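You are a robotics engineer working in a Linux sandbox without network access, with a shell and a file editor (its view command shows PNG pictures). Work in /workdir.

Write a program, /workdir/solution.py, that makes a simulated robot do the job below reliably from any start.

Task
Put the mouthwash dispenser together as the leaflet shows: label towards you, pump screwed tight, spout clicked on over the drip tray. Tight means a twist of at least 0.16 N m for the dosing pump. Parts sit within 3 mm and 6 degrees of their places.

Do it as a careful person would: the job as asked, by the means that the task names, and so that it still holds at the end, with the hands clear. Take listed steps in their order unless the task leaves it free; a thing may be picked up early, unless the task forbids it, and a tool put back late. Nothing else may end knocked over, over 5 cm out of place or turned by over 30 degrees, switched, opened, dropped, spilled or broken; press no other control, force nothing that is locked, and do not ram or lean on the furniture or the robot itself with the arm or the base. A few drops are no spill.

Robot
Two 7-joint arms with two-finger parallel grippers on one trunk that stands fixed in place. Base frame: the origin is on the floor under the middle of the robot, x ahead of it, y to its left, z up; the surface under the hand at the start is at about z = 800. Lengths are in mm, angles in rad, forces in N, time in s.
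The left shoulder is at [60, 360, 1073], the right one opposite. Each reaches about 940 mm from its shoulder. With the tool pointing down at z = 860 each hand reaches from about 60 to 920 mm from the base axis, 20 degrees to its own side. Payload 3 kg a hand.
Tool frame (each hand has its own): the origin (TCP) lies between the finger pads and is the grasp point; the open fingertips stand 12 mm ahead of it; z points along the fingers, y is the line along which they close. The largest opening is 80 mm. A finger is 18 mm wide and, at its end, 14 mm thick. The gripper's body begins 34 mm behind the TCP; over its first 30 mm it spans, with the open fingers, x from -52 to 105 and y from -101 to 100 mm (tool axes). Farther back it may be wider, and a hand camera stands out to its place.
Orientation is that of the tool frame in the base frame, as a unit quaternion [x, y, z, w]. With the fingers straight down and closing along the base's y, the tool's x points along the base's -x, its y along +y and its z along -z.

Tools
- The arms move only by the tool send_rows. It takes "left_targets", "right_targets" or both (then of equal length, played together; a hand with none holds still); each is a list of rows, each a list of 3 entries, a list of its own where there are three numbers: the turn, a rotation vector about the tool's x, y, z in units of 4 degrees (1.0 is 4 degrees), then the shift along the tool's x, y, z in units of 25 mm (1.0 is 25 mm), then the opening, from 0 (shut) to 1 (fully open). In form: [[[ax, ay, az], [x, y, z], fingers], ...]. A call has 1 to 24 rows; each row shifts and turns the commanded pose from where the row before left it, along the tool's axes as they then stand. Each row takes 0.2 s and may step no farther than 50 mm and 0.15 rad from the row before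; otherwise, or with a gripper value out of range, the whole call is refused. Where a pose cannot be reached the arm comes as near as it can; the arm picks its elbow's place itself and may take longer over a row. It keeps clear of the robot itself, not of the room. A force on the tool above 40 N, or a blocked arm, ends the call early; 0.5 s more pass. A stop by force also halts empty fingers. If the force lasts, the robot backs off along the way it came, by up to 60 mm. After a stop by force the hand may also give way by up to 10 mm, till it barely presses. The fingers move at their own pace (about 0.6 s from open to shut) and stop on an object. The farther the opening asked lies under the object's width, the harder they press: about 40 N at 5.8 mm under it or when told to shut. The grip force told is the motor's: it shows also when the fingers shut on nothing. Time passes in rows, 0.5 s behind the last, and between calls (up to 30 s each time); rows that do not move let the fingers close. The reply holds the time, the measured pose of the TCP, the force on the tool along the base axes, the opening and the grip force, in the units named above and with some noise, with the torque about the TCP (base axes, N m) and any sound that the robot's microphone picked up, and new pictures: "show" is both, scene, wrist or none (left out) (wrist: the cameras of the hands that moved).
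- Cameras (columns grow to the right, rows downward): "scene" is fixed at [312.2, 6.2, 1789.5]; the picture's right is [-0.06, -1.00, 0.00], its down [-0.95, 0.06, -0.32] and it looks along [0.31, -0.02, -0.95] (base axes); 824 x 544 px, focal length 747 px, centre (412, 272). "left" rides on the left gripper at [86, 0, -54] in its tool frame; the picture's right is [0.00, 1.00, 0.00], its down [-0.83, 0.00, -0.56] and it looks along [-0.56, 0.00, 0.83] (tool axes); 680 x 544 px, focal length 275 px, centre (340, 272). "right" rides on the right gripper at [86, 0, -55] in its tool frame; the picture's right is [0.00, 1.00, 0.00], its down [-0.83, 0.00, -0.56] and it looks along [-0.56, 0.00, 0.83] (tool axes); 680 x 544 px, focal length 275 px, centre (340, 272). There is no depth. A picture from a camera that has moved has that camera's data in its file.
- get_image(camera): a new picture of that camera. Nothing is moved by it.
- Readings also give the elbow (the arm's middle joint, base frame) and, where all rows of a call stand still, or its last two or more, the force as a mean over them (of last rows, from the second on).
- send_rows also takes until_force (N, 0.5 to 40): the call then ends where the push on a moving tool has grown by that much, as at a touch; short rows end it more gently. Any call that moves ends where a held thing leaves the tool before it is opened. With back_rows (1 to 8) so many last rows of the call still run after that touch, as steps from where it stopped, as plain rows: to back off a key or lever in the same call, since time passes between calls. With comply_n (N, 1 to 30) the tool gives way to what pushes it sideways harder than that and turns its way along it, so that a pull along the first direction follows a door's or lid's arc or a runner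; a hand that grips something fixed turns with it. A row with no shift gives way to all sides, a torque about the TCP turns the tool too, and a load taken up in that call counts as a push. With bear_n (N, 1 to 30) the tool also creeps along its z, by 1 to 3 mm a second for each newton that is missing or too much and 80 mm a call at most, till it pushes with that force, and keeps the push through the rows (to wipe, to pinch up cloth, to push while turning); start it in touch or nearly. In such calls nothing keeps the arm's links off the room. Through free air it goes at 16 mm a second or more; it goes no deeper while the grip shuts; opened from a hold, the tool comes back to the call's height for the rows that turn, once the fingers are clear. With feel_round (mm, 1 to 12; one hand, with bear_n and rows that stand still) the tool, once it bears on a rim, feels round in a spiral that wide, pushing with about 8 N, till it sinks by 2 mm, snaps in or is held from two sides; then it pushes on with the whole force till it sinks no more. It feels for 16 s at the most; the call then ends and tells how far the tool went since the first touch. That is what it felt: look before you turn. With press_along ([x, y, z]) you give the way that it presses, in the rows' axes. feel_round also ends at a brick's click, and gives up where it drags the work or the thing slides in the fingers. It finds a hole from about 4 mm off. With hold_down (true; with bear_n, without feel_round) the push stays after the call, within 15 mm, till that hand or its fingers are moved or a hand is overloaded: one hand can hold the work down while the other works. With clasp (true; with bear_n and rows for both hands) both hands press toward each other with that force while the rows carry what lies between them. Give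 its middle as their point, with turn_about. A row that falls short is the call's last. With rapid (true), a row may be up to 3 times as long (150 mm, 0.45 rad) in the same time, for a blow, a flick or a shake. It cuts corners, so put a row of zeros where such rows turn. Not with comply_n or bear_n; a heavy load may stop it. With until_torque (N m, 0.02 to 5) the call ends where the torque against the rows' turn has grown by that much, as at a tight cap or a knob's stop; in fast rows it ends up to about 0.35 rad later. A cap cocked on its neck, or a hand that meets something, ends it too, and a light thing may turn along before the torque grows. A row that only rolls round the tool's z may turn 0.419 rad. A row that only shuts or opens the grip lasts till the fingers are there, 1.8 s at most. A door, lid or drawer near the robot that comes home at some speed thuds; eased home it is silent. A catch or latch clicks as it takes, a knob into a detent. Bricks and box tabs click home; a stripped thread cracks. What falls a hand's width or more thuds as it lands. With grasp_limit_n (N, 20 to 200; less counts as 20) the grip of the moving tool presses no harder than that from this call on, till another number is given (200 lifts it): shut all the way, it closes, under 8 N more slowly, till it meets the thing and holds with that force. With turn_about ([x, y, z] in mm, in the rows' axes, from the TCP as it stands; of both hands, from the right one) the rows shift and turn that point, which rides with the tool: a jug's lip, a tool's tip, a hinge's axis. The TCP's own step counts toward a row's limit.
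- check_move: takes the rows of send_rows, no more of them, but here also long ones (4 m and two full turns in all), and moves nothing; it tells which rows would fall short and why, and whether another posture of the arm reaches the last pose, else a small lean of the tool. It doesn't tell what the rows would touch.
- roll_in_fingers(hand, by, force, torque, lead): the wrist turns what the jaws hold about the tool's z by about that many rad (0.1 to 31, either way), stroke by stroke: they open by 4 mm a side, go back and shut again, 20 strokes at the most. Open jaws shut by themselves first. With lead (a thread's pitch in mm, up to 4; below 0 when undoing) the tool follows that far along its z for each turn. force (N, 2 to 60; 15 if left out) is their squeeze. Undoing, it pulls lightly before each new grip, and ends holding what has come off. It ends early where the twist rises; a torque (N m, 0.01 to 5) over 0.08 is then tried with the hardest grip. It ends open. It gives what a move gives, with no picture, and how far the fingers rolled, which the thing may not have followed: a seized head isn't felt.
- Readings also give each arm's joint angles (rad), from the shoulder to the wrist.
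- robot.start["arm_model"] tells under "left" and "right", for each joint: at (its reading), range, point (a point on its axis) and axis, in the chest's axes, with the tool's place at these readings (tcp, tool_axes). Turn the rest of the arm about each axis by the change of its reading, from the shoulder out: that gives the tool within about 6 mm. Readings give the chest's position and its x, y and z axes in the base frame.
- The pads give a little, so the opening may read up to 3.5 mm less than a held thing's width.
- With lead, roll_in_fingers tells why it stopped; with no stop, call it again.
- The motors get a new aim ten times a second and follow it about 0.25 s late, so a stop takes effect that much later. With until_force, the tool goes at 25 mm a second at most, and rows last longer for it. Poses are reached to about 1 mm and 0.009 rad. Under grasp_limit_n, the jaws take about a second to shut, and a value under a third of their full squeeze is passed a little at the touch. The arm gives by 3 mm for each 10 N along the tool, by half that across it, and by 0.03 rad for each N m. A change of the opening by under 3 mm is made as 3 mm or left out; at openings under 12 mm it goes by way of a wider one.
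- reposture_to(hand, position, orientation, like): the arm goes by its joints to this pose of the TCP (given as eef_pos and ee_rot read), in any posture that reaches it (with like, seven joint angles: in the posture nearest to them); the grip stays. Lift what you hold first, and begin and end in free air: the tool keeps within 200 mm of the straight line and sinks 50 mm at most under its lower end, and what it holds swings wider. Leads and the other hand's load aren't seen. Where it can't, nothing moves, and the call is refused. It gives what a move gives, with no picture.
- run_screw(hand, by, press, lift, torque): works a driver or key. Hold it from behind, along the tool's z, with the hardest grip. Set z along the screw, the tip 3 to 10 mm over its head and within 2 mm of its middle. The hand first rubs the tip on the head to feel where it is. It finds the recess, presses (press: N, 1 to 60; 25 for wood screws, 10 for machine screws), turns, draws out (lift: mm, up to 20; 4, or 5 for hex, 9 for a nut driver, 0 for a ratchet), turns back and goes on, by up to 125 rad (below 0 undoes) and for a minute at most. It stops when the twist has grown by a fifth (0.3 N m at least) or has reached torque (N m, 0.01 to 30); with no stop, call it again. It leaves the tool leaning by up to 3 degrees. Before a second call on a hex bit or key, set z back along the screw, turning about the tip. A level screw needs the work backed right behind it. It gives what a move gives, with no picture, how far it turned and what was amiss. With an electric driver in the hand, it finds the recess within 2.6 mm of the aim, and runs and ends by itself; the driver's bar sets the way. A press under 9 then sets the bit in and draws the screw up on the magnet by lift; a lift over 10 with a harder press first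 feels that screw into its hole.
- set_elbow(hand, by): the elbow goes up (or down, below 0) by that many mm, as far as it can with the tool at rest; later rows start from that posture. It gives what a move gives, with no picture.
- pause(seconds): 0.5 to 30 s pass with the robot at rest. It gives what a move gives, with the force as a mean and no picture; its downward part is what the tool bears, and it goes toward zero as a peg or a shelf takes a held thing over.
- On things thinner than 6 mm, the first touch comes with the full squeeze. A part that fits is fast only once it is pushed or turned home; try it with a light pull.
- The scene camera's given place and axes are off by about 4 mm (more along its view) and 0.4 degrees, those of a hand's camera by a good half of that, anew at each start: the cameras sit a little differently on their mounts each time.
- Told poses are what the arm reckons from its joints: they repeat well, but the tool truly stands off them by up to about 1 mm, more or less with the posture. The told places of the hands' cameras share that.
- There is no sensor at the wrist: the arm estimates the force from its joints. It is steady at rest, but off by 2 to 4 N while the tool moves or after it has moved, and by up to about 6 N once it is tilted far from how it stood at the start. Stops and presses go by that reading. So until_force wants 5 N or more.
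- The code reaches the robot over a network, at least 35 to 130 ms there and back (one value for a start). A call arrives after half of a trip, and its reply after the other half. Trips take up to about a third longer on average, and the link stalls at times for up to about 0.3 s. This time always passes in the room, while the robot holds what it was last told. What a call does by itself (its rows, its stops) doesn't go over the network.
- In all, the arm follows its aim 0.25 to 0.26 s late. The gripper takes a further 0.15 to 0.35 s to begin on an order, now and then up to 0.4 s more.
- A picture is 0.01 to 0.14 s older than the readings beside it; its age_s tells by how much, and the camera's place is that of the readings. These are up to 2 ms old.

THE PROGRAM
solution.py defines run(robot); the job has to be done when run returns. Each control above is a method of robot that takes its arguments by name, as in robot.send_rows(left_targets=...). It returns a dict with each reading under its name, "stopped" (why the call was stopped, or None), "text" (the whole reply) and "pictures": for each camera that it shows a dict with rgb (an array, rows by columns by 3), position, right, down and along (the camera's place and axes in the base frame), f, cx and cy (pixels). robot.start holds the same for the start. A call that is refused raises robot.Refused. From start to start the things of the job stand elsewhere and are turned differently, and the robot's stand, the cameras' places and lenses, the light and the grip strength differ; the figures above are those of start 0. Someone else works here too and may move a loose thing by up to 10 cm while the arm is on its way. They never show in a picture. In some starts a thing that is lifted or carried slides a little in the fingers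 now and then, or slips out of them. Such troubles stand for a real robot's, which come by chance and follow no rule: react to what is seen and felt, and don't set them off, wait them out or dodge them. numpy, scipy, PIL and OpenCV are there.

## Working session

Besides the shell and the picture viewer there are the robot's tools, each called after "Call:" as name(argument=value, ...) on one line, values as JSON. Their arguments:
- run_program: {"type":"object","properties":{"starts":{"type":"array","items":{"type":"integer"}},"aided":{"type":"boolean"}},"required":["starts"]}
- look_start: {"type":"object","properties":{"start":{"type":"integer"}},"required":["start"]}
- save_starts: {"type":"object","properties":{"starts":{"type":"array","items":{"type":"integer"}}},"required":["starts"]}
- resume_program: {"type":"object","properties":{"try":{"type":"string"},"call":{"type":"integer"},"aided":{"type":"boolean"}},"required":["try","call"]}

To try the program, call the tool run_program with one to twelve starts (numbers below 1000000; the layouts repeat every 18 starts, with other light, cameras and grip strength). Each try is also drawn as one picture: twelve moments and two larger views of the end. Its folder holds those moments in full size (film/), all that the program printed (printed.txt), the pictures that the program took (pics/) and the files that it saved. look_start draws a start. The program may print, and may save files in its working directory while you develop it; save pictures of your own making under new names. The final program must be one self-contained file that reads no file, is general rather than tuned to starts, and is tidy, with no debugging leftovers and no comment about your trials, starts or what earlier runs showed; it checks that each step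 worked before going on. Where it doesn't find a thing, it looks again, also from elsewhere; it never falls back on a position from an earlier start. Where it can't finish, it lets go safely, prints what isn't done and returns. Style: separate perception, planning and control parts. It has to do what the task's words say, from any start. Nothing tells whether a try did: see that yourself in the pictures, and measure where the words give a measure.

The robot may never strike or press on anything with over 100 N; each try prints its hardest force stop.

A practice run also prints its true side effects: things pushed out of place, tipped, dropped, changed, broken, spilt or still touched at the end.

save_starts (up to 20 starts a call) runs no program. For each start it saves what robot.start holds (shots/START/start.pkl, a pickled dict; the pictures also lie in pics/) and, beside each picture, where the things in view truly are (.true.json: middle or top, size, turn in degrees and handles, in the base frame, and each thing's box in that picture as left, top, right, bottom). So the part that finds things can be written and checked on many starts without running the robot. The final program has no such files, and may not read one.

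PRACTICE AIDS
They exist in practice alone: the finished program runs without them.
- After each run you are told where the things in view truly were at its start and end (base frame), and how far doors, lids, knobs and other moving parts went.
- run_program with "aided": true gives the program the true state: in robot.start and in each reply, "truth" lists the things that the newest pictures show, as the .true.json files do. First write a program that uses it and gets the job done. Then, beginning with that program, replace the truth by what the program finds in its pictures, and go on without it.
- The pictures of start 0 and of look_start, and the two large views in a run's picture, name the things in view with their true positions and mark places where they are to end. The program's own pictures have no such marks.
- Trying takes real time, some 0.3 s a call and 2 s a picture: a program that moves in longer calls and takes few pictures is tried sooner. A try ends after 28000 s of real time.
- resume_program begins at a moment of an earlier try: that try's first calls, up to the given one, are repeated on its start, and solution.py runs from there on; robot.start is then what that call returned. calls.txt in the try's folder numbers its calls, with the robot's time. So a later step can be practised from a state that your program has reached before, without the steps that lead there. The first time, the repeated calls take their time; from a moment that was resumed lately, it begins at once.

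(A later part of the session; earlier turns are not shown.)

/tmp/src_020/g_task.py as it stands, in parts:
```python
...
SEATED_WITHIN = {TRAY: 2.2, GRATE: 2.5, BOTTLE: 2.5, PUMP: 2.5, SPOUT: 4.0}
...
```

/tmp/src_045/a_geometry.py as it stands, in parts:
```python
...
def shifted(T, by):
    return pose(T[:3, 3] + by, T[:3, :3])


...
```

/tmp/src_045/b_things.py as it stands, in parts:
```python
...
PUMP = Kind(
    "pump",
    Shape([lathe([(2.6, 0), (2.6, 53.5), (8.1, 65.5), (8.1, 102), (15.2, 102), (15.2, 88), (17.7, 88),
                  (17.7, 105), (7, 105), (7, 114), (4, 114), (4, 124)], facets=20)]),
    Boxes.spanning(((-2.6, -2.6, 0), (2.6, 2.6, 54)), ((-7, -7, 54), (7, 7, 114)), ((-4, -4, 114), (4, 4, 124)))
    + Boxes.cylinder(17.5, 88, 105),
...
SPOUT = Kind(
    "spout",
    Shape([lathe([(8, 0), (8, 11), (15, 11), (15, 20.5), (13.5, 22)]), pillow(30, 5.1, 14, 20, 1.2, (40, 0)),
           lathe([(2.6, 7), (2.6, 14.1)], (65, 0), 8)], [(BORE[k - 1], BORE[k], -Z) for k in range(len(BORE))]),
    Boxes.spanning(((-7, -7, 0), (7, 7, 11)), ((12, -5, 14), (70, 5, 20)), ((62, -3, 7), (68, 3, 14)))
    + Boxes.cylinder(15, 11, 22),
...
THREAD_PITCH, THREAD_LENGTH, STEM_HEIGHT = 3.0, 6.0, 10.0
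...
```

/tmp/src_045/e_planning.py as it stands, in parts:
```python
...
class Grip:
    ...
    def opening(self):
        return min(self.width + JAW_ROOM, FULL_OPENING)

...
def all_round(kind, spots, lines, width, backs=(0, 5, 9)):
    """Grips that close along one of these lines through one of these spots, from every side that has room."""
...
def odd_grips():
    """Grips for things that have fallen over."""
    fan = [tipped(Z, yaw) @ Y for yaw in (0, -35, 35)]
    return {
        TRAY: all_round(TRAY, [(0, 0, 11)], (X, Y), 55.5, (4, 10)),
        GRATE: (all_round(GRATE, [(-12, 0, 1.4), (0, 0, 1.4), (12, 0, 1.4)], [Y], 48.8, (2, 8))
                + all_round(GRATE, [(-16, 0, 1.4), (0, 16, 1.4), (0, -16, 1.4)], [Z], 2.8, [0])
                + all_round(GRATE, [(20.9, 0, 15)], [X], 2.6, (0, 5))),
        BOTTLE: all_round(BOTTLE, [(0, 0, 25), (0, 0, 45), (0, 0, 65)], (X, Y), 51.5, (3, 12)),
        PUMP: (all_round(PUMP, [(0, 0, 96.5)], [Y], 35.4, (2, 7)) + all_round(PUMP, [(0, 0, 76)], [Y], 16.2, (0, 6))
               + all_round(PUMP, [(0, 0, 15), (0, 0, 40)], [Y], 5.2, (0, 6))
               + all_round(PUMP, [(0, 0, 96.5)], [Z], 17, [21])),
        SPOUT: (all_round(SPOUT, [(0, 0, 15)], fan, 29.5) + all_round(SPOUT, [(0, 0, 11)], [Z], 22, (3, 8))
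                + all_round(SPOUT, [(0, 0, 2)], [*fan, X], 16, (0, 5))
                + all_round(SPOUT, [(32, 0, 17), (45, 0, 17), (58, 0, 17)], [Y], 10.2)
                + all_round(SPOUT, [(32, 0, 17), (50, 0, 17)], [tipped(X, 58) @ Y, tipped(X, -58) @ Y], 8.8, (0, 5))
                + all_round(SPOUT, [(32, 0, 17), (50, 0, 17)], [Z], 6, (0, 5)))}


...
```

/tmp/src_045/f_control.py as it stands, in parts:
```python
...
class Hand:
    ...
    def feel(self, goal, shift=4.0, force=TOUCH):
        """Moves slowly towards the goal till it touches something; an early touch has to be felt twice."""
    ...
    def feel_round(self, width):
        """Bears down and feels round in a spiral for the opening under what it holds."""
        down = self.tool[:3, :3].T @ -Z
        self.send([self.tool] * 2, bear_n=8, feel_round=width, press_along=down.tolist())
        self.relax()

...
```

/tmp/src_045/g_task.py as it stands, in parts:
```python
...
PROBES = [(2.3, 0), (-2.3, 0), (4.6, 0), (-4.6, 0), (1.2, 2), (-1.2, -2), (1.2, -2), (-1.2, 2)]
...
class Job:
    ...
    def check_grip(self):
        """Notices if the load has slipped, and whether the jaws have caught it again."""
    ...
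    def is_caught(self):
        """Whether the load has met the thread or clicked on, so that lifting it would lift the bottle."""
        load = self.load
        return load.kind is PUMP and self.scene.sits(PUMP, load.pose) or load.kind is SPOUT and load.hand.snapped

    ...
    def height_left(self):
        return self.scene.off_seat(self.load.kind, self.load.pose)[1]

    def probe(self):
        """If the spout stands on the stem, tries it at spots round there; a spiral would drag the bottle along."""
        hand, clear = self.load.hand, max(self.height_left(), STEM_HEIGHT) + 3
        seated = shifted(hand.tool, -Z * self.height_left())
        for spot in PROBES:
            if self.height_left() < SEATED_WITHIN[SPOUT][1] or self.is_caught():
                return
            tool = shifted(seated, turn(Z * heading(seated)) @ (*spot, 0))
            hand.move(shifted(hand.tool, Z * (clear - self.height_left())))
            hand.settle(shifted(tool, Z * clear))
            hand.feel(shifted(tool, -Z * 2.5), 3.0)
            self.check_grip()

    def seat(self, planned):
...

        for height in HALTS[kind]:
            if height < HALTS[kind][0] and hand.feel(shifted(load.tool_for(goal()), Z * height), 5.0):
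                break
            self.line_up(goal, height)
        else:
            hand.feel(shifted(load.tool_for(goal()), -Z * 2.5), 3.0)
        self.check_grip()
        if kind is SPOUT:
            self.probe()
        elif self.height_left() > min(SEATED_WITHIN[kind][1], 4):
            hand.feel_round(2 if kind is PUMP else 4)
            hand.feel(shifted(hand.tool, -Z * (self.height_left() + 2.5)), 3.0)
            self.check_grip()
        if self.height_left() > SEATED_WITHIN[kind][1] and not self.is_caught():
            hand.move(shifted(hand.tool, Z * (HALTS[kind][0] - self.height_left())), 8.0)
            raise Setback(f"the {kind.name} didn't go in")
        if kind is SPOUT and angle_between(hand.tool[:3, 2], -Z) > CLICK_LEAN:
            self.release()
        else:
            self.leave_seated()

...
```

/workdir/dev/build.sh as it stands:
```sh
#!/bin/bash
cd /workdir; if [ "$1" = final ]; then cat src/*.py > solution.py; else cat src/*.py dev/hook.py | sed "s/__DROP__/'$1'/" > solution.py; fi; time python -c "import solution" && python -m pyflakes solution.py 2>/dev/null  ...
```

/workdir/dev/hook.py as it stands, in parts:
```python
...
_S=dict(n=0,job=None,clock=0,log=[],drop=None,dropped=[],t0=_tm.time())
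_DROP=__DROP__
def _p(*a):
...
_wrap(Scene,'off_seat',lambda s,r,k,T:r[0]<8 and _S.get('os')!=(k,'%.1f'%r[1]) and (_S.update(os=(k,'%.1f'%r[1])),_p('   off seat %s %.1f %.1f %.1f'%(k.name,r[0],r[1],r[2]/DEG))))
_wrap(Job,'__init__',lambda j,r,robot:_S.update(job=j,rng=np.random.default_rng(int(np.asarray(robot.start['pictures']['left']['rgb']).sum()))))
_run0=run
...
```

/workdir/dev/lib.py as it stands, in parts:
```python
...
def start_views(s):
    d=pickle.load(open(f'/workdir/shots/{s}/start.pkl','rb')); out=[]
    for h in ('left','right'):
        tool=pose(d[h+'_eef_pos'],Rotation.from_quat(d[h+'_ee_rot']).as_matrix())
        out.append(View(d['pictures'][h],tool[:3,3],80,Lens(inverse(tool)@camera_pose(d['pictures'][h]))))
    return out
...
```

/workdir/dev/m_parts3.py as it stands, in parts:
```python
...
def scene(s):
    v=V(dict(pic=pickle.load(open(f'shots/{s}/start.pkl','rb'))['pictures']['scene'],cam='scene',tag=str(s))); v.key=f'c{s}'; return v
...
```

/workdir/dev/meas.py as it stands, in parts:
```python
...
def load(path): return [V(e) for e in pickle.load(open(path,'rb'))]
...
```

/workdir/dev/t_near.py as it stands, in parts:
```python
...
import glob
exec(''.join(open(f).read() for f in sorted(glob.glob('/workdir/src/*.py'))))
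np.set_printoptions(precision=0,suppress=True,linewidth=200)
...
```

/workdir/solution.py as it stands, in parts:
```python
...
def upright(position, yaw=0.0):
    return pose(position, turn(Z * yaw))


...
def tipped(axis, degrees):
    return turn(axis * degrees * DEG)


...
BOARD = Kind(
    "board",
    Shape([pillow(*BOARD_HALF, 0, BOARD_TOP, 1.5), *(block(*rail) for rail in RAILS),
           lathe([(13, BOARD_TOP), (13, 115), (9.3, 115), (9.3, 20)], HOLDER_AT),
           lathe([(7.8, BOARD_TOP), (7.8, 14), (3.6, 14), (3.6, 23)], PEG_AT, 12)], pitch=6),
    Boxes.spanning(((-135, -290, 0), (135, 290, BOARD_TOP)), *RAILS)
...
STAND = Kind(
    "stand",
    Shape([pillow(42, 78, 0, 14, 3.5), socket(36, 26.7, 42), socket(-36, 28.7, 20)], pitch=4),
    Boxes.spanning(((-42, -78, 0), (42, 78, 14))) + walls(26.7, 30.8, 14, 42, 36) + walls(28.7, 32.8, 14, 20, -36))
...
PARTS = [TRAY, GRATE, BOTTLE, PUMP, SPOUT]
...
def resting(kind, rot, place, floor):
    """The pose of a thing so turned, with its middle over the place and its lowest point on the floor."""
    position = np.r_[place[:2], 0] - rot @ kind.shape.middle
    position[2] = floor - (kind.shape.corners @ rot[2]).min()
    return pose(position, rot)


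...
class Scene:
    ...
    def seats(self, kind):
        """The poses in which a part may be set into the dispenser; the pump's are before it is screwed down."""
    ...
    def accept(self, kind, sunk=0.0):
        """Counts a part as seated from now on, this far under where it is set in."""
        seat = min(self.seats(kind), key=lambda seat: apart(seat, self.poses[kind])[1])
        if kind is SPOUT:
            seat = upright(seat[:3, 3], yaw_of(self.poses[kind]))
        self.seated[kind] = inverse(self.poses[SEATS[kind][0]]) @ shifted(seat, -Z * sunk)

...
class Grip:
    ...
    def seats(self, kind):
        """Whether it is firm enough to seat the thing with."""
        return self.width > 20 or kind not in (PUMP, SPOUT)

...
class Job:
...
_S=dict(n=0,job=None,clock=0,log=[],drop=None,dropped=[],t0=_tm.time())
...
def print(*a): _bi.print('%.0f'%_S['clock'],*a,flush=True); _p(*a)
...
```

```bash
cd /workdir && export OMP_NUM_THREADS=1 && python - <<'E'
p='src/g_task.py'; s=open(p).read()
s=s.replace('''    def probe(self):
        """If the spout stands on the stem, tries it at spots round there; a spiral would drag the bottle along."""
        hand, clear = self.load.hand, max(self.height_left(), STEM_HEIGHT) + 3
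        seated = shifted(hand.tool, -Z * self.height_left())
        for spot in PROBES:
            if self.height_left() < SEATED_WITHIN[SPOUT][1] or self.is_caught():
                return
''','''    def feel_for_seat(self):
        """Feels round for the opening. The spout may just drag the bottle along, and is then tried spot by spot."""
        kind, hand, clear = self.load.kind, self.load.hand, max(self.height_left(), STEM_HEIGHT) + 3
        seated = shifted(hand.tool, -Z * self.height_left())
        hand.feel_round(2 if kind is PUMP else 4)
        hand.feel(shifted(hand.tool, -Z * (self.height_left() + 2.5)), 3.0)
        self.check_grip()
        for spot in PROBES:
            if kind is not SPOUT or self.height_left() < SEATED_WITHIN[kind][1] or self.is_caught():
                return
''')
s=s.replace('''        if kind is SPOUT:
            self.probe()
        elif self.height_left() > min(SEATED_WITHIN[kind][1], 4):
            hand.feel_round(2 if kind is PUMP else 4)
            hand.feel(shifted(hand.tool, -Z * (self.height_left() + 2.5)), 3.0)
            self.check_grip()
''','''        if self.height_left() > min(SEATED_WITHIN[kind][1], 4):
            self.feel_for_seat()
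''')
open(p,'w').write(s)
p='src/e_planning.py'; s=open(p).read()
s=s.replace("all_round(PUMP, [(0, 0, 96.5)], [Z], 17, [21])","all_round(PUMP, [(0, 0, 96.5)], [Z], 17, (21, 22.6))")
open(p,'w').write(s)
E
sed -n '/def feel_for_seat/,/def seat/p' src/g_task.py; time python dev/t_149.py
```

```text
    def feel_for_seat(self):
        """Feels round for the opening. The spout may just drag the bottle along, and is then tried spot by spot."""
        kind, hand, clear = self.load.kind, self.load.hand, max(self.height_left(), STEM_HEIGHT) + 3
        seated = shifted(hand.tool, -Z * self.height_left())
        hand.feel_round(2 if kind is PUMP else 4)
        hand.feel(shifted(hand.tool, -Z * (self.height_left() + 2.5)), 3.0)
        self.check_grip()
        for spot in PROBES:
            if kind is not SPOUT or self.height_left() < SEATED_WITHIN[kind][1] or self.is_caught():
                return
            tool = shifted(seated, turn(Z * heading(seated)) @ (*spot, 0))
            hand.move(shifted(hand.tool, Z * (clear - self.height_left())))
            hand.settle(shifted(tool, Z * clear))
            hand.feel(shifted(tool, -Z * 2.5), 3.0)
            self.check_grip()

    def seat(self, planned):
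85 0 gap 0.8 47 141 [(17, 8, 22, 31), (17, 8, 22, 31), (17, 8, 22, 31), (17, 10, 23, 31)]
85 2 gap -1.0 50 150 [(17, 8, 22, 31), (17, 8, 22, 31), (17, 8, 22, 31), (17, 10, 23, 31)]
90 0 gap 3.1 55 165 [(17, 8, 22, 31), (17, 8, 22, 31), (17, 9, 22, 31), (17, 9, 22, 31)]
90 2 gap 1.5 48 144 [(17, 8, 22, 31), (17, 8, 22, 31), (17, 9, 22, 31), (17, 9, 22, 31)]
95 0 gap 3.1 17 72 [(35.4, 10, 12, 33), (35.4, 10, 12, 33), (35.4, 10, 12, 33), (35.4, 9, 12, 24)]
95 2 gap 3.1 15 66 [(35.4, 9, 12, 24), (35.4, 9, 12, 24), (35.4, 9, 12, 24), (35.4, 10, 12, 33)]
100 0 gap 3.1 33 165 [(35.4, 9, 11, 33), (35.4, 9, 11, 33), (35.4, 9, 11, 33), (35.4, 10, 11, 42)]
100 2 gap 3.1 21 105 [(35.4, 9, 11, 33), (35.4, 9, 11, 33), (35.4, 9, 11, 33), (35.4, 10, 12, 42)]
real	1m0.372s
user	0m56.899s
sys	0m1.749s
```

Call:
save_starts(starts=[149])

```text
shots/149: start.pkl, pics/000_scene.true.json, pics/000_right.true.json, pics/000_left.true.json
```

```bash
cd /workdir && export OMP_NUM_THREADS=1 && cat > dev/mk_resume.py <<'E'
import sys,pickle,glob,numpy as np
s,bx,by=sys.argv[1:4]
d=pickle.load(open(f'/workdir/shots/{s}/start.pkl','rb'))
def plain(x):
    if isinstance(x,dict): return {k:plain(v) for k,v in x.items() if k not in('rgb','text','truth')}
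    if isinstance(x,np.ndarray): return x.tolist()
    if isinstance(x,(list,tuple)): return [plain(v) for v in x]
    if isinstance(x,np.generic): return x.item()
    return x
src=''.join(open(f).read() for f in sorted(glob.glob('/workdir/src/*.py')))
hook=open('/workdir/dev/hook.py').read().replace('__DROP__',"''").replace("int(np.asarray(robot.start['pictures']['left']['rgb']).sum())","0")
tail=f'''
_START={plain(d)!r}
_init1=Job.__init__
def _init(job,robot):
    now=robot.start; robot.start=_START; _init1(job,robot)
    for h in job.hands: h.reply=now; h.opening=h.width
    job.scene.poses[BOARD]=upright(({bx},{by},800),0)
    job.scene.poses[STAND]=upright(({bx}-40,{by},809),0)
Job.__init__=_init
'''
open('/workdir/solution.py','w').write(src+hook+tail)
E
python dev/mk_resume.py 149 690 -60 && python -c "import solution"; sed -n 205,226p runs/045_start149/calls.txt | tr '\n' ' '
```

```text
205 405.1 s send_rows 206 406.8 s send_rows 207 408.2 s send_rows 208 408.3 s check_move 209 410.3 s send_rows 210 411.1 s send_rows 211 412.8 s send_rows 212 412.9 s check_move 213 416.3 s send_rows 214 417.1 s send_rows 215 418.5 s send_rows 216 418.6 s check_move 217 422.0 s send_rows 218 422.8 s send_rows 219 453.6 s send_rows 220 453.7 s check_move 221 459.1 s send_rows 222 461.2 s send_rows 223 462.0 s send_rows 224 463.9 s send_rows 225 464.0 s check_move 226 468.8 s send_rows 
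```

Call:
resume_program(try="045_start149", call=272)

```text
start 149: the program ran to its end; ended at 1851 s after 506 calls; force stops 0; side effects: none; picture: runs/048_start149/film.png
truly, at the start (base frame, mm): drip tray middle [571.0, 136.0, 820.0], turned 108.0 degrees; drip grate middle [681.0, 79.0, 820.0], turned 65.0 degrees; square mouthwash bottle middle [739.0, 165.0, 865.0], turned 75.0 degrees; dosing pump middle [671.0, -174.0, 822.0], turned 177.0 degrees; pump spout middle [561.0, -151.0, 812.0], turned -60.0 degrees; dispenser stand middle [650.0, -60.0, 830.0], turned -90.0 degrees; grey work board middle [690.0, -60.0, 857.0], turned -90.0 degrees; mug middle [750.0, 470.0, 847.0], turned 0.0 degrees; glass cleaner spray trigger middle [913.0, 415.0, 1025.0], turned to -0.0 degrees (shut 0.0, open 20.0); bathroom cleaner spray trigger middle [873.0, 535.0, 1025.0], turned to -0.0 degrees (shut 0.0, open 20.0); measuring jug middle [920.0, 270.0, 872.0], turned 140.0 degrees
truly, at the end (base frame, mm): drip tray middle [650.0, -96.0, 834.0], turned -180.0 degrees; drip grate middle [651.0, -96.0, 849.0], turned -90.0 degrees; square mouthwash bottle middle [649.0, -25.0, 879.0], turned -90.0 degrees; dosing pump middle [587.0, -26.0, 822.0], turned -10.0 degrees; pump spout middle [561.0, -151.0, 812.0], turned -60.0 degrees; mug middle [750.0, 470.0, 847.0], turned 0.0 degrees; cleaning check card middle [680.0, -540.0, 800.0], turned -88.0 degrees
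truly, parts that move: glass cleaner spray trigger turns from 0 (shut) to 20 (open) degrees: -0 at the start, -0 to -0 on the way, -0 at the end; bathroom cleaner spray trigger turns from 0 (shut) to 20 (open) degrees: -0 at the start, -0 to -0 on the way, -0 at the end
989 Setback: the tray is not in sight.
1262 Setback: the tray is not in sight.
1544 Setback: the tray is not in sight.
1817 Setback: the tray is not in sight.
1851 Not done: the tray is not in its place; the grate is not in its place; the bottle is not in its place; the pump is not in its place; the spout is not in its place; the pump is not tight; the spout is not clicked on.
1851 real 3436 s
```

```bash
cd /workdir && export OMP_NUM_THREADS=1 && python - <<'E'
p='dev/mk_resume.py'; s=open(p).read()
s=s.replace('''Job.__init__=_init
''','''    sc=job.scene; sc.missing={{PUMP:[],SPOUT:[]}}
    for k in PARTS[:3]:
        sc.poses[k]=sc.seats(k)[0]; sc.accept(k)
    sc.faces[:]=[(50,50),(0,50),(0,50),(0,50)]
    sc.poses[PUMP]=resting(PUMP,tipped(Z,85)@PUMP.rests[0],np.array([587,-26,0]),809)
Job.__init__=_init
class _Stop(Exception): pass
_step1=Job.step
def _step(job):
    if _tm.time()-_S['t0']>420 or PUMP in job.scene.seated: raise _Stop
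    return _step1(job)
Job.step=_step
_run1=run
def run(robot):
    _S['t0']=_tm.time()
    try: _run1(robot)
    except _Stop: print('stopped by the test')
''')
open(p,'w').write(s)
E
python dev/mk_resume.py 149 690 -60 && python -c "import solution" && tail -22 solution.py | cut -c1-150; ps aux --sort=-%cpu | head -5 | cut -c1-200
```

```text
def _init(job,robot):
    now=robot.start; robot.start=_START; _init1(job,robot)
    for h in job.hands: h.reply=now; h.opening=h.width
    job.scene.poses[BOARD]=upright((690,-60,800),0)
    job.scene.poses[STAND]=upright((690-40,-60,809),0)
    sc=job.scene; sc.missing={PUMP:[],SPOUT:[]}
    for k in PARTS[:3]:
        sc.poses[k]=sc.seats(k)[0]; sc.accept(k)
    sc.faces[:]=[(50,50),(0,50),(0,50),(0,50)]
    sc.poses[PUMP]=resting(PUMP,tipped(Z,85)@PUMP.rests[0],np.array([587,-26,0]),809)
Job.__init__=_init
class _Stop(Exception): pass
_step1=Job.step
def _step(job):
    if _tm.time()-_S['t0']>420 or PUMP in job.scene.seated: raise _Stop
    return _step1(job)
Job.step=_step
_run1=run
def run(robot):
    _S['t0']=_tm.time()
    try: _run1(robot)
    except _Stop: print('stopped by the test')
USER       PID %CPU %MEM    VSZ   RSS TTY      STAT START   TIME COMMAND
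root         1  0.3  0.3  66796 14448 ?        S<Ll Dec25   4:41 /process_api --firecracker-init --addr 0.0.0.0:2024 --max-ws-buffer-size 32768 --block-local-connections --log-vsock-port 5002 --contro
root      6055  0.3  0.0      0     0 ?        I    Dec25   2:25 [kdamond.0]
root        50  0.0  0.0      0     0 ?        S    Dec25   0:50 [kswapd0]
```

Call:
resume_program(try="045_start149", call=272)

```text
start 149: the program ran to its end; ended at 855 s after 100 calls; force stops 0; side effects: none; picture: runs/049_start149/film.png
truly, at the start (base frame, mm): drip tray middle [571.0, 136.0, 820.0], turned 108.0 degrees; drip grate middle [681.0, 79.0, 820.0], turned 65.0 degrees; square mouthwash bottle middle [739.0, 165.0, 865.0], turned 75.0 degrees; dosing pump middle [671.0, -174.0, 822.0], turned 177.0 degrees; pump spout middle [561.0, -151.0, 812.0], turned -60.0 degrees; dispenser stand middle [650.0, -60.0, 830.0], turned -90.0 degrees; grey work board middle [690.0, -60.0, 857.0], turned -90.0 degrees; mug middle [750.0, 470.0, 847.0], turned 0.0 degrees; glass cleaner spray trigger middle [913.0, 415.0, 1025.0], turned to -0.0 degrees (shut 0.0, open 20.0); bathroom cleaner spray trigger middle [873.0, 535.0, 1025.0], turned to -0.0 degrees (shut 0.0, open 20.0); measuring jug middle [920.0, 270.0, 872.0], turned 140.0 degrees
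truly, at the end (base frame, mm): drip tray middle [650.0, -96.0, 834.0], turned -180.0 degrees; drip grate middle [651.0, -96.0, 849.0], turned -90.0 degrees; square mouthwash bottle middle [649.0, -24.0, 879.0], turned -90.0 degrees; dosing pump middle [649.0, -24.0, 902.0], turned -121.0 degrees; pump spout middle [561.0, -151.0, 812.0], turned -60.0 degrees; dispenser stand middle [650.0, -60.0, 830.0], turned -90.0 degrees; grey work board middle [690.0, -60.0, 857.0], turned -90.0 degrees; dispenser leaflet middle [933.0, -60.0, 933.0], turned -90.0 degrees; mug middle [750.0, 470.0, 847.0], turned 0.0 degrees; measuring jug middle [920.0, 270.0, 872.0], turned 140.0 degrees
truly, parts that move: glass cleaner spray trigger turns from 0 (shut) to 20 (open) degrees: -0 at the start, -0 to -0 on the way, -0 at the end; bathroom cleaner spray trigger turns from 0 (shut) to 20 (open) degrees: -0 at the start, -0 to -0 on the way, -0 at the end
855 real 358 s
855 stopped by the test
```

```bash
cd /workdir && export OMP_NUM_THREADS=1 && grep -v "look \|off seat" runs/049_start149/trace.txt | cut -c1-150 | head -30; dev/build.sh final 2>&1 | tail -4; awk 'length>120{print FILENAME": "FNR}' solution.py; grep -n "open(\|pickle\|np.load\|imwrite\|truth\|_START" solution.py; md5sum solution.py; cp solution.py /tmp/solution_final_050.py; diff /tmp/solution_final_045.py solution.py
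```

```text
  680   find pump False [586.7 -25.5 822.2] tilt 80 59s 0.20 0.62 0.62 0.15 0.25 0.10 -0.01 0.19 0.62 0.62 0.15 0.24 0.11 0.17 0.19 0.62 0.62
  733   find pump True [586.7 -25.5 822.6] tilt 80 9s 0.19 0.72 0.72
  733   find spout True [ 561.3 -151.6  811.7] tilt 2 11s 0.77 0.69
  733 TAKE pump
  733    plan pump 47 holds; lp 21.6(8.5 w17), lp 21.6(8.5 w17), lp 21.8(8.5 w17), lp 23.8(9.6 w17)
  780    jaws 0 -> 17.1
  782    plan pump 1 holds; lp 13.1(0.0 w17), lp 13.1(0.0 w17), lp 13.3(0.0 w17)
  788 SET DOWN pump [ 475.5 -230.8  802.2]
  792    stop: the force on the tool changed by as much as w  [ 463.9 -140.   839.1] F [ 0.1 -0.3  0.1] w 17.1
  793    jaws 27 -> 26.9
  795 TAKE pump
  795    plan pump 120 holds; rS 3.1(1.5 w35), rS 3.1(1.5 w35), rS 3.1(1.5 w35), rS 3.3(0.9 w35)
  815    jaws 0 -> 33.9
  817    plan pump 1 holds; rS 1.5(0.0 w34), rS 1.5(0.0 w34), rS 1.5(0.0 w34)
  824 SEAT pump
  852    stop: the force on the tool changed by as much as w  [647.2 -23.4 938.5] F [-2.1 -2.7  0.2] w 33.9
  853    jaws 44 -> 44.1
  855 real 358 s
  855 stopped by the test

real	0m0.994s
user	0m0.866s
sys	0m0.098s
d93252a185b67de277cfe16ee2b5e581  solution.py
1358c1358
<                + all_round(PUMP, [(0, 0, 96.5)], [Z], 17, [21])),
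---
>                + all_round(PUMP, [(0, 0, 96.5)], [Z], 17, (21, 22.6))),
2092,2094c2092,2094
<     def probe(self):
<         """If the spout stands on the stem, tries it at spots round there; a spiral would drag the bottle along."""
<         hand, clear = self.load.hand, max(self.height_left(), STEM_HEIGHT) + 3
---
>     def feel_for_seat(self):
>         """Feels round for the opening. The spout may just drag the bottle along, and is then tried spot by spot."""
>         kind, hand, clear = self.load.kind, self.load.hand, max(self.height_left(), STEM_HEIGHT) + 3
2095a2096,2098
>         hand.feel_round(2 if kind is PUMP else 4)
>         hand.feel(shifted(hand.tool, -Z * (self.height_left() + 2.5)), 3.0)
>         self.check_grip()
2097c2100
<             if self.height_left() < SEATED_WITHIN[SPOUT][1] or self.is_caught():
---
>             if kind is not SPOUT or self.height_left() < SEATED_WITHIN[kind][1] or self.is_caught():
2122,2127c2125,2126
<         if kind is SPOUT:
<             self.probe()
<         elif self.height_left() > min(SEATED_WITHIN[kind][1], 4):
<             hand.feel_round(2 if kind is PUMP else 4)
<             hand.feel(shifted(hand.tool, -Z * (self.height_left() + 2.5)), 3.0)
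<             self.check_grip()
---
>         if self.height_left() > min(SEATED_WITHIN[kind][1], 4):
>             self.feel_for_seat()
```

Call:
run_program(starts=[156,157,158,159,160,161,162,163,164,165,166,167])

```text
start 156: the program ran to its end; ended at 525 s after 253 calls; force stops 0; side effects: none; picture: runs/050_start156/film.png
truly, at the start (base frame, mm): drip tray middle [670.0, 53.0, 820.0], turned -71.0 degrees; drip grate middle [683.0, -408.0, 818.0], turned -79.0 degrees; square mouthwash bottle middle [673.0, -44.0, 865.0], turned 10.0 degrees; dosing pump middle [513.0, -315.0, 824.0], turned 75.0 degrees; pump spout middle [572.0, 101.0, 818.0], turned -166.0 degrees; dispenser stand middle [550.0, -110.0, 830.0], turned -90.0 degrees; grey work board middle [590.0, -110.0, 857.0], turned -90.0 degrees; cleaning check card middle [580.0, -590.0, 800.0], turned -88.0 degrees; glass cleaner spray trigger middle [813.0, 365.0, 1025.0], turned to -0.0 degrees (shut 0.0, open 20.0); check stamp middle [750.0, -510.0, 834.0], turned -90.0 degrees; measuring jug middle [820.0, 220.0, 872.0], turned 140.0 degrees; mug middle [650.0, 420.0, 847.0], turned 0.0 degrees; dispenser leaflet middle [833.0, -110.0, 933.0], turned -90.0 degrees; new toilet roll middle [860.0, -420.0, 857.0], turned 0.0 degrees
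truly, at the end (base frame, mm): drip tray middle [550.0, -146.0, 834.0], turned -91.0 degrees; drip grate middle [550.0, -146.0, 849.0], turned -92.0 degrees; square mouthwash bottle middle [549.0, -73.0, 879.0], turned -90.0 degrees; dosing pump middle [549.0, -73.0, 896.0], turned -76.0 degrees; pump spout middle [549.0, -101.0, 959.0], turned -90.0 degrees; mug middle [650.0, 420.0, 847.0], turned 0.0 degrees; bathroom cleaner spray trigger middle [773.0, 485.0, 1025.0], turned to -0.0 degrees (shut 0.0, open 20.0); cleaning check card middle [580.0, -590.0, 800.0], turned -88.0 degrees; sponge middle [620.0, 620.0, 816.0]; glass cleaner spray trigger middle [813.0, 365.0, 1025.0], turned to -0.0 degrees (shut 0.0, open 20.0); dispenser stand middle [550.0, -110.0, 830.0], turned -90.0 degrees
truly, parts that move: glass cleaner spray trigger turns from 0 (shut) to 20 (open) degrees: -0 at the start, -0 to -0 on the way, -0 at the end; bathroom cleaner spray trigger turns from 0 (shut) to 20 (open) degrees: -0 at the start, -0 to -0 on the way, -0 at the end; ink pad lid turns from 0 (shut) to 180 (open) degrees: 180 at the start, 180 to 180 on the way, 180 at the end; second drawer unit drawer slides from 0 (shut) to 535 (open) mm: 0 at the start, 0 to 0 on the way, 0 at the end
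The dispenser is put together.

start 157: the program ran to its end; ended at 478 s after 250 calls; force stops 0; side effects: none; picture: runs/050_start157/film.png
truly, at the start (base frame, mm): drip tray middle [551.0, 187.0, 819.0], turned -146.0 degrees; drip grate middle [641.0, -65.0, 820.0], turned -173.0 degrees; square mouthwash bottle middle [644.0, 115.0, 865.0], turned -119.0 degrees; dosing pump middle [454.0, -122.0, 819.0], turned 138.0 degrees; pump spout middle [694.0, -261.0, 818.0], turned -80.0 degrees; glass cleaner spray trigger middle [813.0, 365.0, 1025.0], turned to -0.0 degrees (shut 0.0, open 20.0); measuring jug middle [820.0, 220.0, 872.0], turned 140.0 degrees; dispenser stand middle [550.0, -110.0, 830.0], turned -90.0 degrees; grey work board middle [590.0, -110.0, 857.0], turned -90.0 degrees; bathroom cleaner spray trigger middle [773.0, 485.0, 1025.0], turned to -0.0 degrees (shut 0.0, open 20.0); box of nitrile gloves middle [850.0, 100.0, 1443.0], turned -90.0 degrees; glass cleaner spray middle [850.0, 365.0, 935.0], turned 0.0 degrees; mug middle [650.0, 420.0, 847.0], turned 0.0 degrees; call reset key middle [918.0, 390.0, 1312.0], slid to -0.0 (shut 0.0, open 3.0); dispenser leaflet middle [833.0, -110.0, 933.0], turned -90.0 degrees; bathroom cleaner spray middle [810.0, 485.0, 935.0], turned 0.0 degrees
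truly, at the end (base frame, mm): drip tray middle [550.0, -146.0, 834.0], turned 180.0 degrees; drip grate middle [550.0, -147.0, 849.0], turned -90.0 degrees; square mouthwash bottle middle [550.0, -74.0, 879.0], turned -90.0 degrees; dosing pump middle [550.0, -74.0, 896.0], turned 45.0 degrees; pump spout middle [550.0, -101.0, 959.0], turned -91.0 degrees; mug middle [650.0, 420.0, 847.0], turned 0.0 degrees; bathroom cleaner spray trigger middle [773.0, 485.0, 1025.0], turned to -0.0 degrees (shut 0.0, open 20.0); cleaning check card middle [580.0, -590.0, 800.0], turned -88.0 degrees; sponge middle [620.0, 620.0, 816.0]; glass cleaner spray trigger middle [813.0, 365.0, 1025.0], turned to -0.0 degrees (shut 0.0, open 20.0); dispenser stand middle [550.0, -110.0, 830.0], turned -90.0 degrees
truly, parts that move: glass cleaner spray trigger turns from 0 (shut) to 20 (open) degrees: -0 at the start, -0 to -0 on the way, -0 at the end; bathroom cleaner spray trigger turns from 0 (shut) to 20 (open) degrees: -0 at the start, -0 to -0 on the way, -0 at the end; call reset key slides from 0 (shut) to 3 (open) mm: -0 at the start, -0 to -0 on the way, -0 at the end; second drawer unit drawer slides from 0 (shut) to 535 (open) mm: 0 at the start, 0 to 0 on the way, 0 at the end; left cupboard door turns from 0 (shut) to 108 (open) degrees: 0 at the start, 0 to 0 on the way, 0 at the end
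The dispenser is put together.

start 158: the program ran to its end; ended at 815 s after 399 calls; force stops 0; side effects: none; picture: runs/050_start158/film.png
truly, at the start (base frame, mm): drip tray middle [761.0, 176.0, 820.0], turned -123.0 degrees; drip grate middle [793.0, 16.0, 820.0], turned 175.0 degrees; square mouthwash bottle middle [662.0, 260.0, 865.0], turned 59.0 degrees; dosing pump middle [803.0, -306.0, 819.0], turned -136.0 degrees; pump spout middle [806.0, -57.0, 818.0], turned 14.0 degrees; dispenser stand middle [700.0, -10.0, 830.0], turned -90.0 degrees; cleaning check card middle [730.0, -490.0, 800.0], turned -88.0 degrees; mug middle [800.0, 520.0, 847.0], turned 0.0 degrees; grey work board middle [740.0, -10.0, 857.0], turned -90.0 degrees
truly, at the end (base frame, mm): drip tray middle [701.0, -46.0, 834.0], turned 0.0 degrees; drip grate middle [700.0, -46.0, 849.0], turned -90.0 degrees; square mouthwash bottle middle [700.0, 27.0, 879.0], turned -90.0 degrees; dosing pump middle [700.0, 27.0, 896.0], turned -70.0 degrees; pump spout middle [700.0, -1.0, 959.0], turned -89.0 degrees
truly, parts that move: glass cleaner spray trigger turns from 0 (shut) to 20 (open) degrees: -0 at the start, -0 to -0 on the way, -0 at the end; ink pad lid turns from 0 (shut) to 180 (open) degrees: 180 at the start, 180 to 180 on the way, 180 at the end; bathroom cleaner spray trigger turns from 0 (shut) to 20 (open) degrees: -0 at the start, -0 to -0 on the way, -0 at the end; second drawer unit drawer slides from 0 (shut) to 535 (open) mm: 0 at the start, 0 to 0 on the way, 0 at the end
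Setback: the left hand was stopped: stopped in row 3 (left hand): the held thing left the tool; the commanded pose is now the measured one.
Setback: the pump slipped out of the jaws.
Setback: the spout couldn't be made out in the jaws.
Setback: the spout couldn't be made out in the jaws.
The dispenser is put together.

start 159: the program ran to its end; ended at 740 s after 369 calls; force stops 0; side effects: none; picture: runs/050_start159/film.png
truly, at the start (base frame, mm): drip tray middle [782.0, 114.0, 820.0], turned 73.0 degrees; drip grate middle [578.0, -134.0, 820.0], turned -86.0 degrees; square mouthwash bottle middle [779.0, 4.0, 865.0], turned 128.0 degrees; dosing pump middle [810.0, -324.0, 813.0], turned -68.0 degrees; pump spout middle [677.0, -257.0, 818.0], turned -104.0 degrees; cleaning check card middle [680.0, -490.0, 800.0], turned -88.0 degrees; check stamp middle [850.0, -410.0, 834.0], turned -90.0 degrees; dispenser stand middle [650.0, -10.0, 830.0], turned -90.0 degrees; grey work board middle [690.0, -10.0, 857.0], turned -90.0 degrees; new toilet roll middle [960.0, -320.0, 857.0], turned 0.0 degrees
truly, at the end (base frame, mm): drip tray middle [650.0, -46.0, 834.0], turned 90.0 degrees; drip grate middle [651.0, -46.0, 849.0], turned -90.0 degrees; square mouthwash bottle middle [649.0, 26.0, 879.0], turned -90.0 degrees; dosing pump middle [649.0, 26.0, 896.0], turned -60.0 degrees; pump spout middle [649.0, -2.0, 959.0], turned -90.0 degrees; cleaning check card middle [680.0, -490.0, 800.0], turned -88.0 degrees
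truly, parts that move: ink pad lid turns from 0 (shut) to 180 (open) degrees: 180 at the start, 180 to 180 on the way, 180 at the end
Setback: the grate is not where it was.
Setback: the right hand was stopped: stopped in row 14 (right hand): the held thing left the tool; the commanded pose is now the measured one.
Setback: the bottle slipped out of the jaws.
Setback: the pump is not screwed down yet.
The dispenser is put together.

start 160: the program ran to its end; ended at 2113 s after 838 calls; force stops 0; side effects: gd pump on the floor; picture: runs/050_start160/film.png
truly, at the start (base frame, mm): drip tray middle [700.0, 170.0, 820.0], turned -93.0 degrees; drip grate middle [749.0, -248.0, 826.0], turned 50.0 degrees; square mouthwash bottle middle [789.0, 110.0, 865.0], turned 83.0 degrees; dosing pump middle [670.0, -315.0, 817.0], turned 7.0 degrees; pump spout middle [807.0, -372.0, 818.0], turned -44.0 degrees; dispenser stand middle [750.0, -110.0, 830.0], turned -90.0 degrees; grey work board middle [790.0, -110.0, 857.0], turned -90.0 degrees; glass cleaner spray trigger middle [1013.0, 365.0, 1025.0], turned to -0.0 degrees (shut 0.0, open 20.0); mug middle [850.0, 420.0, 847.0], turned 0.0 degrees; measuring jug middle [1020.0, 220.0, 872.0], turned 140.0 degrees
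truly, at the end (base frame, mm): drip tray middle [751.0, -145.0, 834.0], turned 90.0 degrees; drip grate middle [751.0, -146.0, 849.0], turned -91.0 degrees; square mouthwash bottle middle [749.0, -73.0, 879.0], turned -90.0 degrees; pump spout middle [807.0, -372.0, 818.0], turned -44.0 degrees
truly, parts that move: glass cleaner spray trigger turns from 0 (shut) to 20 (open) degrees: -0 at the start, -0 to -0 on the way, -0 at the end; bathroom cleaner spray trigger turns from 0 (shut) to 20 (open) degrees: -0 at the start, -0 to -0 on the way, -0 at the end; second drawer unit drawer slides from 0 (shut) to 535 (open) mm: 0 at the start, 0 to 0 on the way, 0 at the end; left cupboard door turns from 0 (shut) to 108 (open) degrees: 0 at the start, 0 to 0 on the way, 0 at the end; ink pad lid turns from 0 (shut) to 180 (open) degrees: 180 at the start, 180 to 180 on the way, 180 at the end
Setback: the right hand was stopped: stopped in row 18 (right hand): the held thing left the tool; the commanded pose is now the measured one.
Setback: the tray slipped out of the jaws.
Setback: the right hand was stopped: stopped in row 10 (right hand): the held thing left the tool; the commanded pose is now the measured one.
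Setback: the tray slipped out of the jaws.
Setback: the tray didn't go in.
Setback: the left hand was stopped: stopped in row 21 (left hand): the held thing left the tool; the commanded pose is now the measured one.
Setback: the bottle slipped out of the jaws.
Setback: the left hand was stopped: stopped in row 1 (left hand): the held thing left the tool; the commanded pose is now the measured one.
Setback: the bottle slipped out of the jaws.
Setback: the right hand was stopped: stopped in row 18 (right hand): the held thing left the tool; the commanded pose is now the measured one.
Setback: the pump slipped out of the jaws.
Setback: the pump is not in sight.
Setback: the pump is not in sight.
Setback: the pump is not in sight.
Setback: the pump is not in sight.
Setback: the pump is not in sight.
Not done: the pump is not in its place; the spout is not in its place; the pump is not tight; the spout is not clicked on.

start 161: the program ran to its end; ended at 519 s after 253 calls; force stops 0; side effects: none; picture: runs/050_start161/film.png
truly, at the start (base frame, mm): drip tray middle [545.0, 142.0, 818.0], turned -33.0 degrees; drip grate middle [557.0, -35.0, 820.0], turned -104.0 degrees; square mouthwash bottle middle [673.0, 319.0, 865.0], turned 18.0 degrees; dosing pump middle [740.0, 198.0, 822.0], turned 156.0 degrees; pump spout middle [793.0, 6.0, 818.0], turned -105.0 degrees; dispenser stand middle [650.0, 90.0, 830.0], turned -90.0 degrees; grey work board middle [690.0, 90.0, 857.0], turned -90.0 degrees; mug middle [750.0, 620.0, 847.0], turned 0.0 degrees; measuring jug middle [920.0, 420.0, 872.0], turned 140.0 degrees
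truly, at the end (base frame, mm): drip tray middle [650.0, 54.0, 834.0], turned -90.0 degrees; drip grate middle [651.0, 53.0, 849.0], turned -91.0 degrees; square mouthwash bottle middle [650.0, 126.0, 879.0], turned -91.0 degrees; dosing pump middle [650.0, 126.0, 896.0], turned -176.0 degrees; pump spout middle [649.0, 98.0, 959.0], turned -91.0 degrees; cleaning check card middle [680.0, -390.0, 800.0], turned -88.0 degrees
truly, parts that move: glass cleaner spray trigger turns from 0 (shut) to 20 (open) degrees: -0 at the start, -0 to -0 on the way, -0 at the end; bathroom cleaner spray trigger turns from 0 (shut) to 20 (open) degrees: -0 at the start, -0 to -0 on the way, -0 at the end; left cupboard door turns from 0 (shut) to 108 (open) degrees: 0 at the start, 0 to 0 on the way, 0 at the end
The dispenser is put together.

start 162: the program ran to its end; ended at 506 s after 237 calls; force stops 0; side effects: none; picture: runs/050_start162/film.png
truly, at the start (base frame, mm): drip tray middle [736.0, 72.0, 820.0], turned 88.0 degrees; drip grate middle [592.0, -91.0, 825.0], turned 58.0 degrees; square mouthwash bottle middle [633.0, 174.0, 865.0], turned -119.0 degrees; dosing pump middle [752.0, -249.0, 819.0], turned -96.0 degrees; pump spout middle [726.0, 211.0, 818.0], turned 50.0 degrees; dispenser stand middle [600.0, 40.0, 830.0], turned -90.0 degrees; grey work board middle [640.0, 40.0, 857.0], turned -90.0 degrees; cleaning check card middle [630.0, -440.0, 800.0], turned -88.0 degrees; check stamp middle [800.0, -360.0, 834.0], turned -90.0 degrees; dispenser leaflet middle [883.0, 40.0, 933.0], turned -90.0 degrees; measuring jug middle [870.0, 370.0, 872.0], turned 140.0 degrees; new toilet roll middle [910.0, -270.0,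 857.0], turned 0.0 degrees
truly, at the end (base frame, mm): drip tray middle [600.0, 4.0, 834.0], turned 0.0 degrees; drip grate middle [601.0, 4.0, 849.0], turned -90.0 degrees; square mouthwash bottle middle [600.0, 76.0, 879.0], turned -90.0 degrees; dosing pump middle [600.0, 76.0, 896.0], turned 45.0 degrees; pump spout middle [600.0, 49.0, 959.0], turned -90.0 degrees; cleaning check card middle [630.0, -440.0, 800.0], turned -88.0 degrees; mug middle [700.0, 570.0, 847.0], turned 0.0 degrees
truly, parts that move: ink pad lid turns from 0 (shut) to 180 (open) degrees: 180 at the start, 180 to 180 on the way, 180 at the end
The dispenser is put together.

start 163: the program ran to its end; ended at 526 s after 263 calls; force stops 0; side effects: none; picture: runs/050_start163/film.png
truly, at the start (base frame, mm): drip tray middle [667.0, 124.0, 820.0], turned -80.0 degrees; drip grate middle [740.0, -255.0, 820.0], turned 80.0 degrees; square mouthwash bottle middle [557.0, 12.0, 865.0], turned 168.0 degrees; dosing pump middle [523.0, -307.0, 817.0], turned -110.0 degrees; pump spout middle [710.0, -44.0, 818.0], turned -157.0 degrees; dispenser stand middle [600.0, -110.0, 830.0], turned -90.0 degrees; grey work board middle [640.0, -110.0, 857.0], turned -90.0 degrees; mug middle [700.0, 420.0, 847.0], turned 0.0 degrees; measuring jug middle [870.0, 220.0, 872.0], turned 140.0 degrees; cleaning check card middle [630.0, -590.0, 800.0], turned -88.0 degrees; glass cleaner spray trigger middle [863.0, 365.0, 1025.0], turned to -0.0 degrees (shut 0.0, open 20.0)
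truly, at the end (base frame, mm): drip tray middle [598.0, -145.0, 834.0], turned -1.0 degrees; drip grate middle [598.0, -145.0, 849.0], turned -91.0 degrees; square mouthwash bottle middle [599.0, -73.0, 879.0], turned -90.0 degrees; dosing pump middle [599.0, -73.0, 896.0], turned 30.0 degrees; pump spout middle [599.0, -101.0, 959.0], turned -91.0 degrees; mug middle [700.0, 420.0, 847.0], turned 0.0 degrees; cleaning check card middle [630.0, -590.0, 800.0], turned -88.0 degrees
truly, parts that move: glass cleaner spray trigger turns from 0 (shut) to 20 (open) degrees: -0 at the start, -0 to -0 on the way, -0 at the end; bathroom cleaner spray trigger turns from 0 (shut) to 20 (open) degrees: -0 at the start, -0 to -0 on the way, -0 at the end
Setback: the left hand was stopped: stopped in row 5 (left hand): the held thing left the tool; the commanded pose is now the measured one.
Setback: the tray slipped out of the jaws.
Setback: the tray didn't go in.
The dispenser is put together.

start 164: the program ran to its end; ended at 505 s after 262 calls; force stops 0; side effects: none; picture: runs/050_start164/film.png
truly, at the start (base frame, mm): drip tray middle [779.0, 208.0, 820.0], turned -75.0 degrees; drip grate middle [755.0, 112.0, 820.0], turned 91.0 degrees; square mouthwash bottle middle [744.0, -152.0, 865.0], turned -91.0 degrees; dosing pump middle [787.0, -268.0, 822.0], turned -22.0 degrees; pump spout middle [841.0, -236.0, 818.0], turned -90.0 degrees; dispenser stand middle [700.0, -10.0, 830.0], turned -90.0 degrees; grey work board middle [740.0, -10.0, 857.0], turned -90.0 degrees; cleaning check card middle [730.0, -490.0, 800.0], turned -88.0 degrees
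truly, at the end (base frame, mm): drip tray middle [701.0, -46.0, 834.0], turned 180.0 degrees; drip grate middle [700.0, -45.0, 849.0], turned -90.0 degrees; square mouthwash bottle middle [701.0, 27.0, 879.0], turned -90.0 degrees; dosing pump middle [701.0, 27.0, 896.0], turned -87.0 degrees; pump spout middle [700.0, -1.0, 959.0], turned -91.0 degrees
truly, parts that move: glass cleaner spray trigger turns from 0 (shut) to 20 (open) degrees: -0 at the start, -0 to -0 on the way, -0 at the end; bathroom cleaner spray trigger turns from 0 (shut) to 20 (open) degrees: -0 at the start, -0 to -0 on the way, -0 at the end; ink pad lid turns from 0 (shut) to 180 (open) degrees: 180 at the start, 180 to 180 on the way, 180 at the end
Setback: the left hand was stopped: stopped in row 4 (left hand): the held thing left the tool; the commanded pose is now the measured one.
Setback: the tray slipped out of the jaws.
The dispenser is put together.

start 165: the program ran to its end; ended at 448 s after 219 calls; force stops 0; side effects: none; picture: runs/050_start165/film.png
truly, at the start (base frame, mm): drip tray middle [594.0, 336.0, 818.0], turned -140.0 degrees; drip grate middle [618.0, 137.0, 820.0], turned 178.0 degrees; square mouthwash bottle middle [795.0, 184.0, 865.0], turned 49.0 degrees; dosing pump middle [620.0, -6.0, 822.0], turned -96.0 degrees; pump spout middle [797.0, 311.0, 818.0], turned 41.0 degrees; dispenser stand middle [700.0, 90.0, 830.0], turned -90.0 degrees; grey work board middle [740.0, 90.0, 857.0], turned -90.0 degrees
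truly, at the end (base frame, mm): drip tray middle [701.0, 54.0, 834.0], turned 90.0 degrees; drip grate middle [701.0, 54.0, 849.0], turned -90.0 degrees; square mouthwash bottle middle [699.0, 127.0, 879.0], turned -90.0 degrees; dosing pump middle [699.0, 127.0, 896.0], turned 138.0 degrees; pump spout middle [699.0, 99.0, 959.0], turned -90.0 degrees
truly, parts that move: glass cleaner spray trigger turns from 0 (shut) to 20 (open) degrees: -0 at the start, -0 to -0 on the way, -0 at the end
The dispenser is put together.

start 166: the program ran to its end; ended at 490 s after 256 calls; force stops 0; side effects: none; picture: runs/050_start166/film.png
truly, at the start (base frame, mm): drip tray middle [693.0, 236.0, 819.0], turned 146.0 degrees; drip grate middle [673.0, -267.0, 825.0], turned 27.0 degrees; square mouthwash bottle middle [783.0, 47.0, 865.0], turned -95.0 degrees; dosing pump middle [620.0, -176.0, 822.0], turned -97.0 degrees; pump spout middle [666.0, 92.0, 818.0], turned 173.0 degrees; dispenser stand middle [700.0, -60.0, 830.0], turned -90.0 degrees; grey work board middle [740.0, -60.0, 857.0], turned -90.0 degrees; mug middle [800.0, 470.0, 847.0], turned 0.0 degrees; cleaning check card middle [730.0, -540.0, 800.0], turned -88.0 degrees; measuring jug middle [970.0, 270.0, 872.0], turned 140.0 degrees
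truly, at the end (base frame, mm): drip tray middle [700.0, -95.0, 834.0], turned 0.0 degrees; drip grate middle [700.0, -95.0, 849.0], turned -90.0 degrees; square mouthwash bottle middle [700.0, -24.0, 879.0], turned -90.0 degrees; dosing pump middle [700.0, -24.0, 896.0], turned -90.0 degrees; pump spout middle [700.0, -51.0, 959.0], turned -90.0 degrees
The dispenser is put together.

start 167: the program ran to its end; ended at 506 s after 261 calls; force stops 0; side effects: none; picture: runs/050_start167/film.png
truly, at the start (base frame, mm): drip tray middle [571.0, 136.0, 820.0], turned 108.0 degrees; drip grate middle [681.0, 79.0, 820.0], turned 65.0 degrees; square mouthwash bottle middle [739.0, 165.0, 865.0], turned 75.0 degrees; dosing pump middle [671.0, -174.0, 822.0], turned 177.0 degrees; pump spout middle [561.0, -151.0, 812.0], turned -60.0 degrees; dispenser stand middle [650.0, -60.0, 830.0], turned -90.0 degrees; grey work board middle [690.0, -60.0, 857.0], turned -90.0 degrees; mug middle [750.0, 470.0, 847.0], turned 0.0 degrees; dispenser leaflet middle [933.0, -60.0, 933.0], turned -90.0 degrees; glass cleaner spray trigger middle [913.0, 415.0, 1025.0], turned to -0.0 degrees (shut 0.0, open 20.0); check stamp middle [850.0, -460.0, 834.0], turned -90.0 degrees; cleaning check card middle [680.0, -540.0, 800.0], turned -88.0 degrees
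truly, at the end (base frame, mm): drip tray middle [650.0, -95.0, 834.0], turned 0.0 degrees; drip grate middle [649.0, -96.0, 849.0], turned -90.0 degrees; square mouthwash bottle middle [650.0, -24.0, 879.0], turned -89.0 degrees; dosing pump middle [650.0, -24.0, 896.0], turned 180.0 degrees; pump spout middle [650.0, -52.0, 959.0], turned -90.0 degrees; cleaning check card middle [680.0, -540.0, 800.0], turned -88.0 degrees
truly, parts that move: glass cleaner spray trigger turns from 0 (shut) to 20 (open) degrees: -0 at the start, -0 to -0 on the way, -0 at the end
The dispenser is put together.
```

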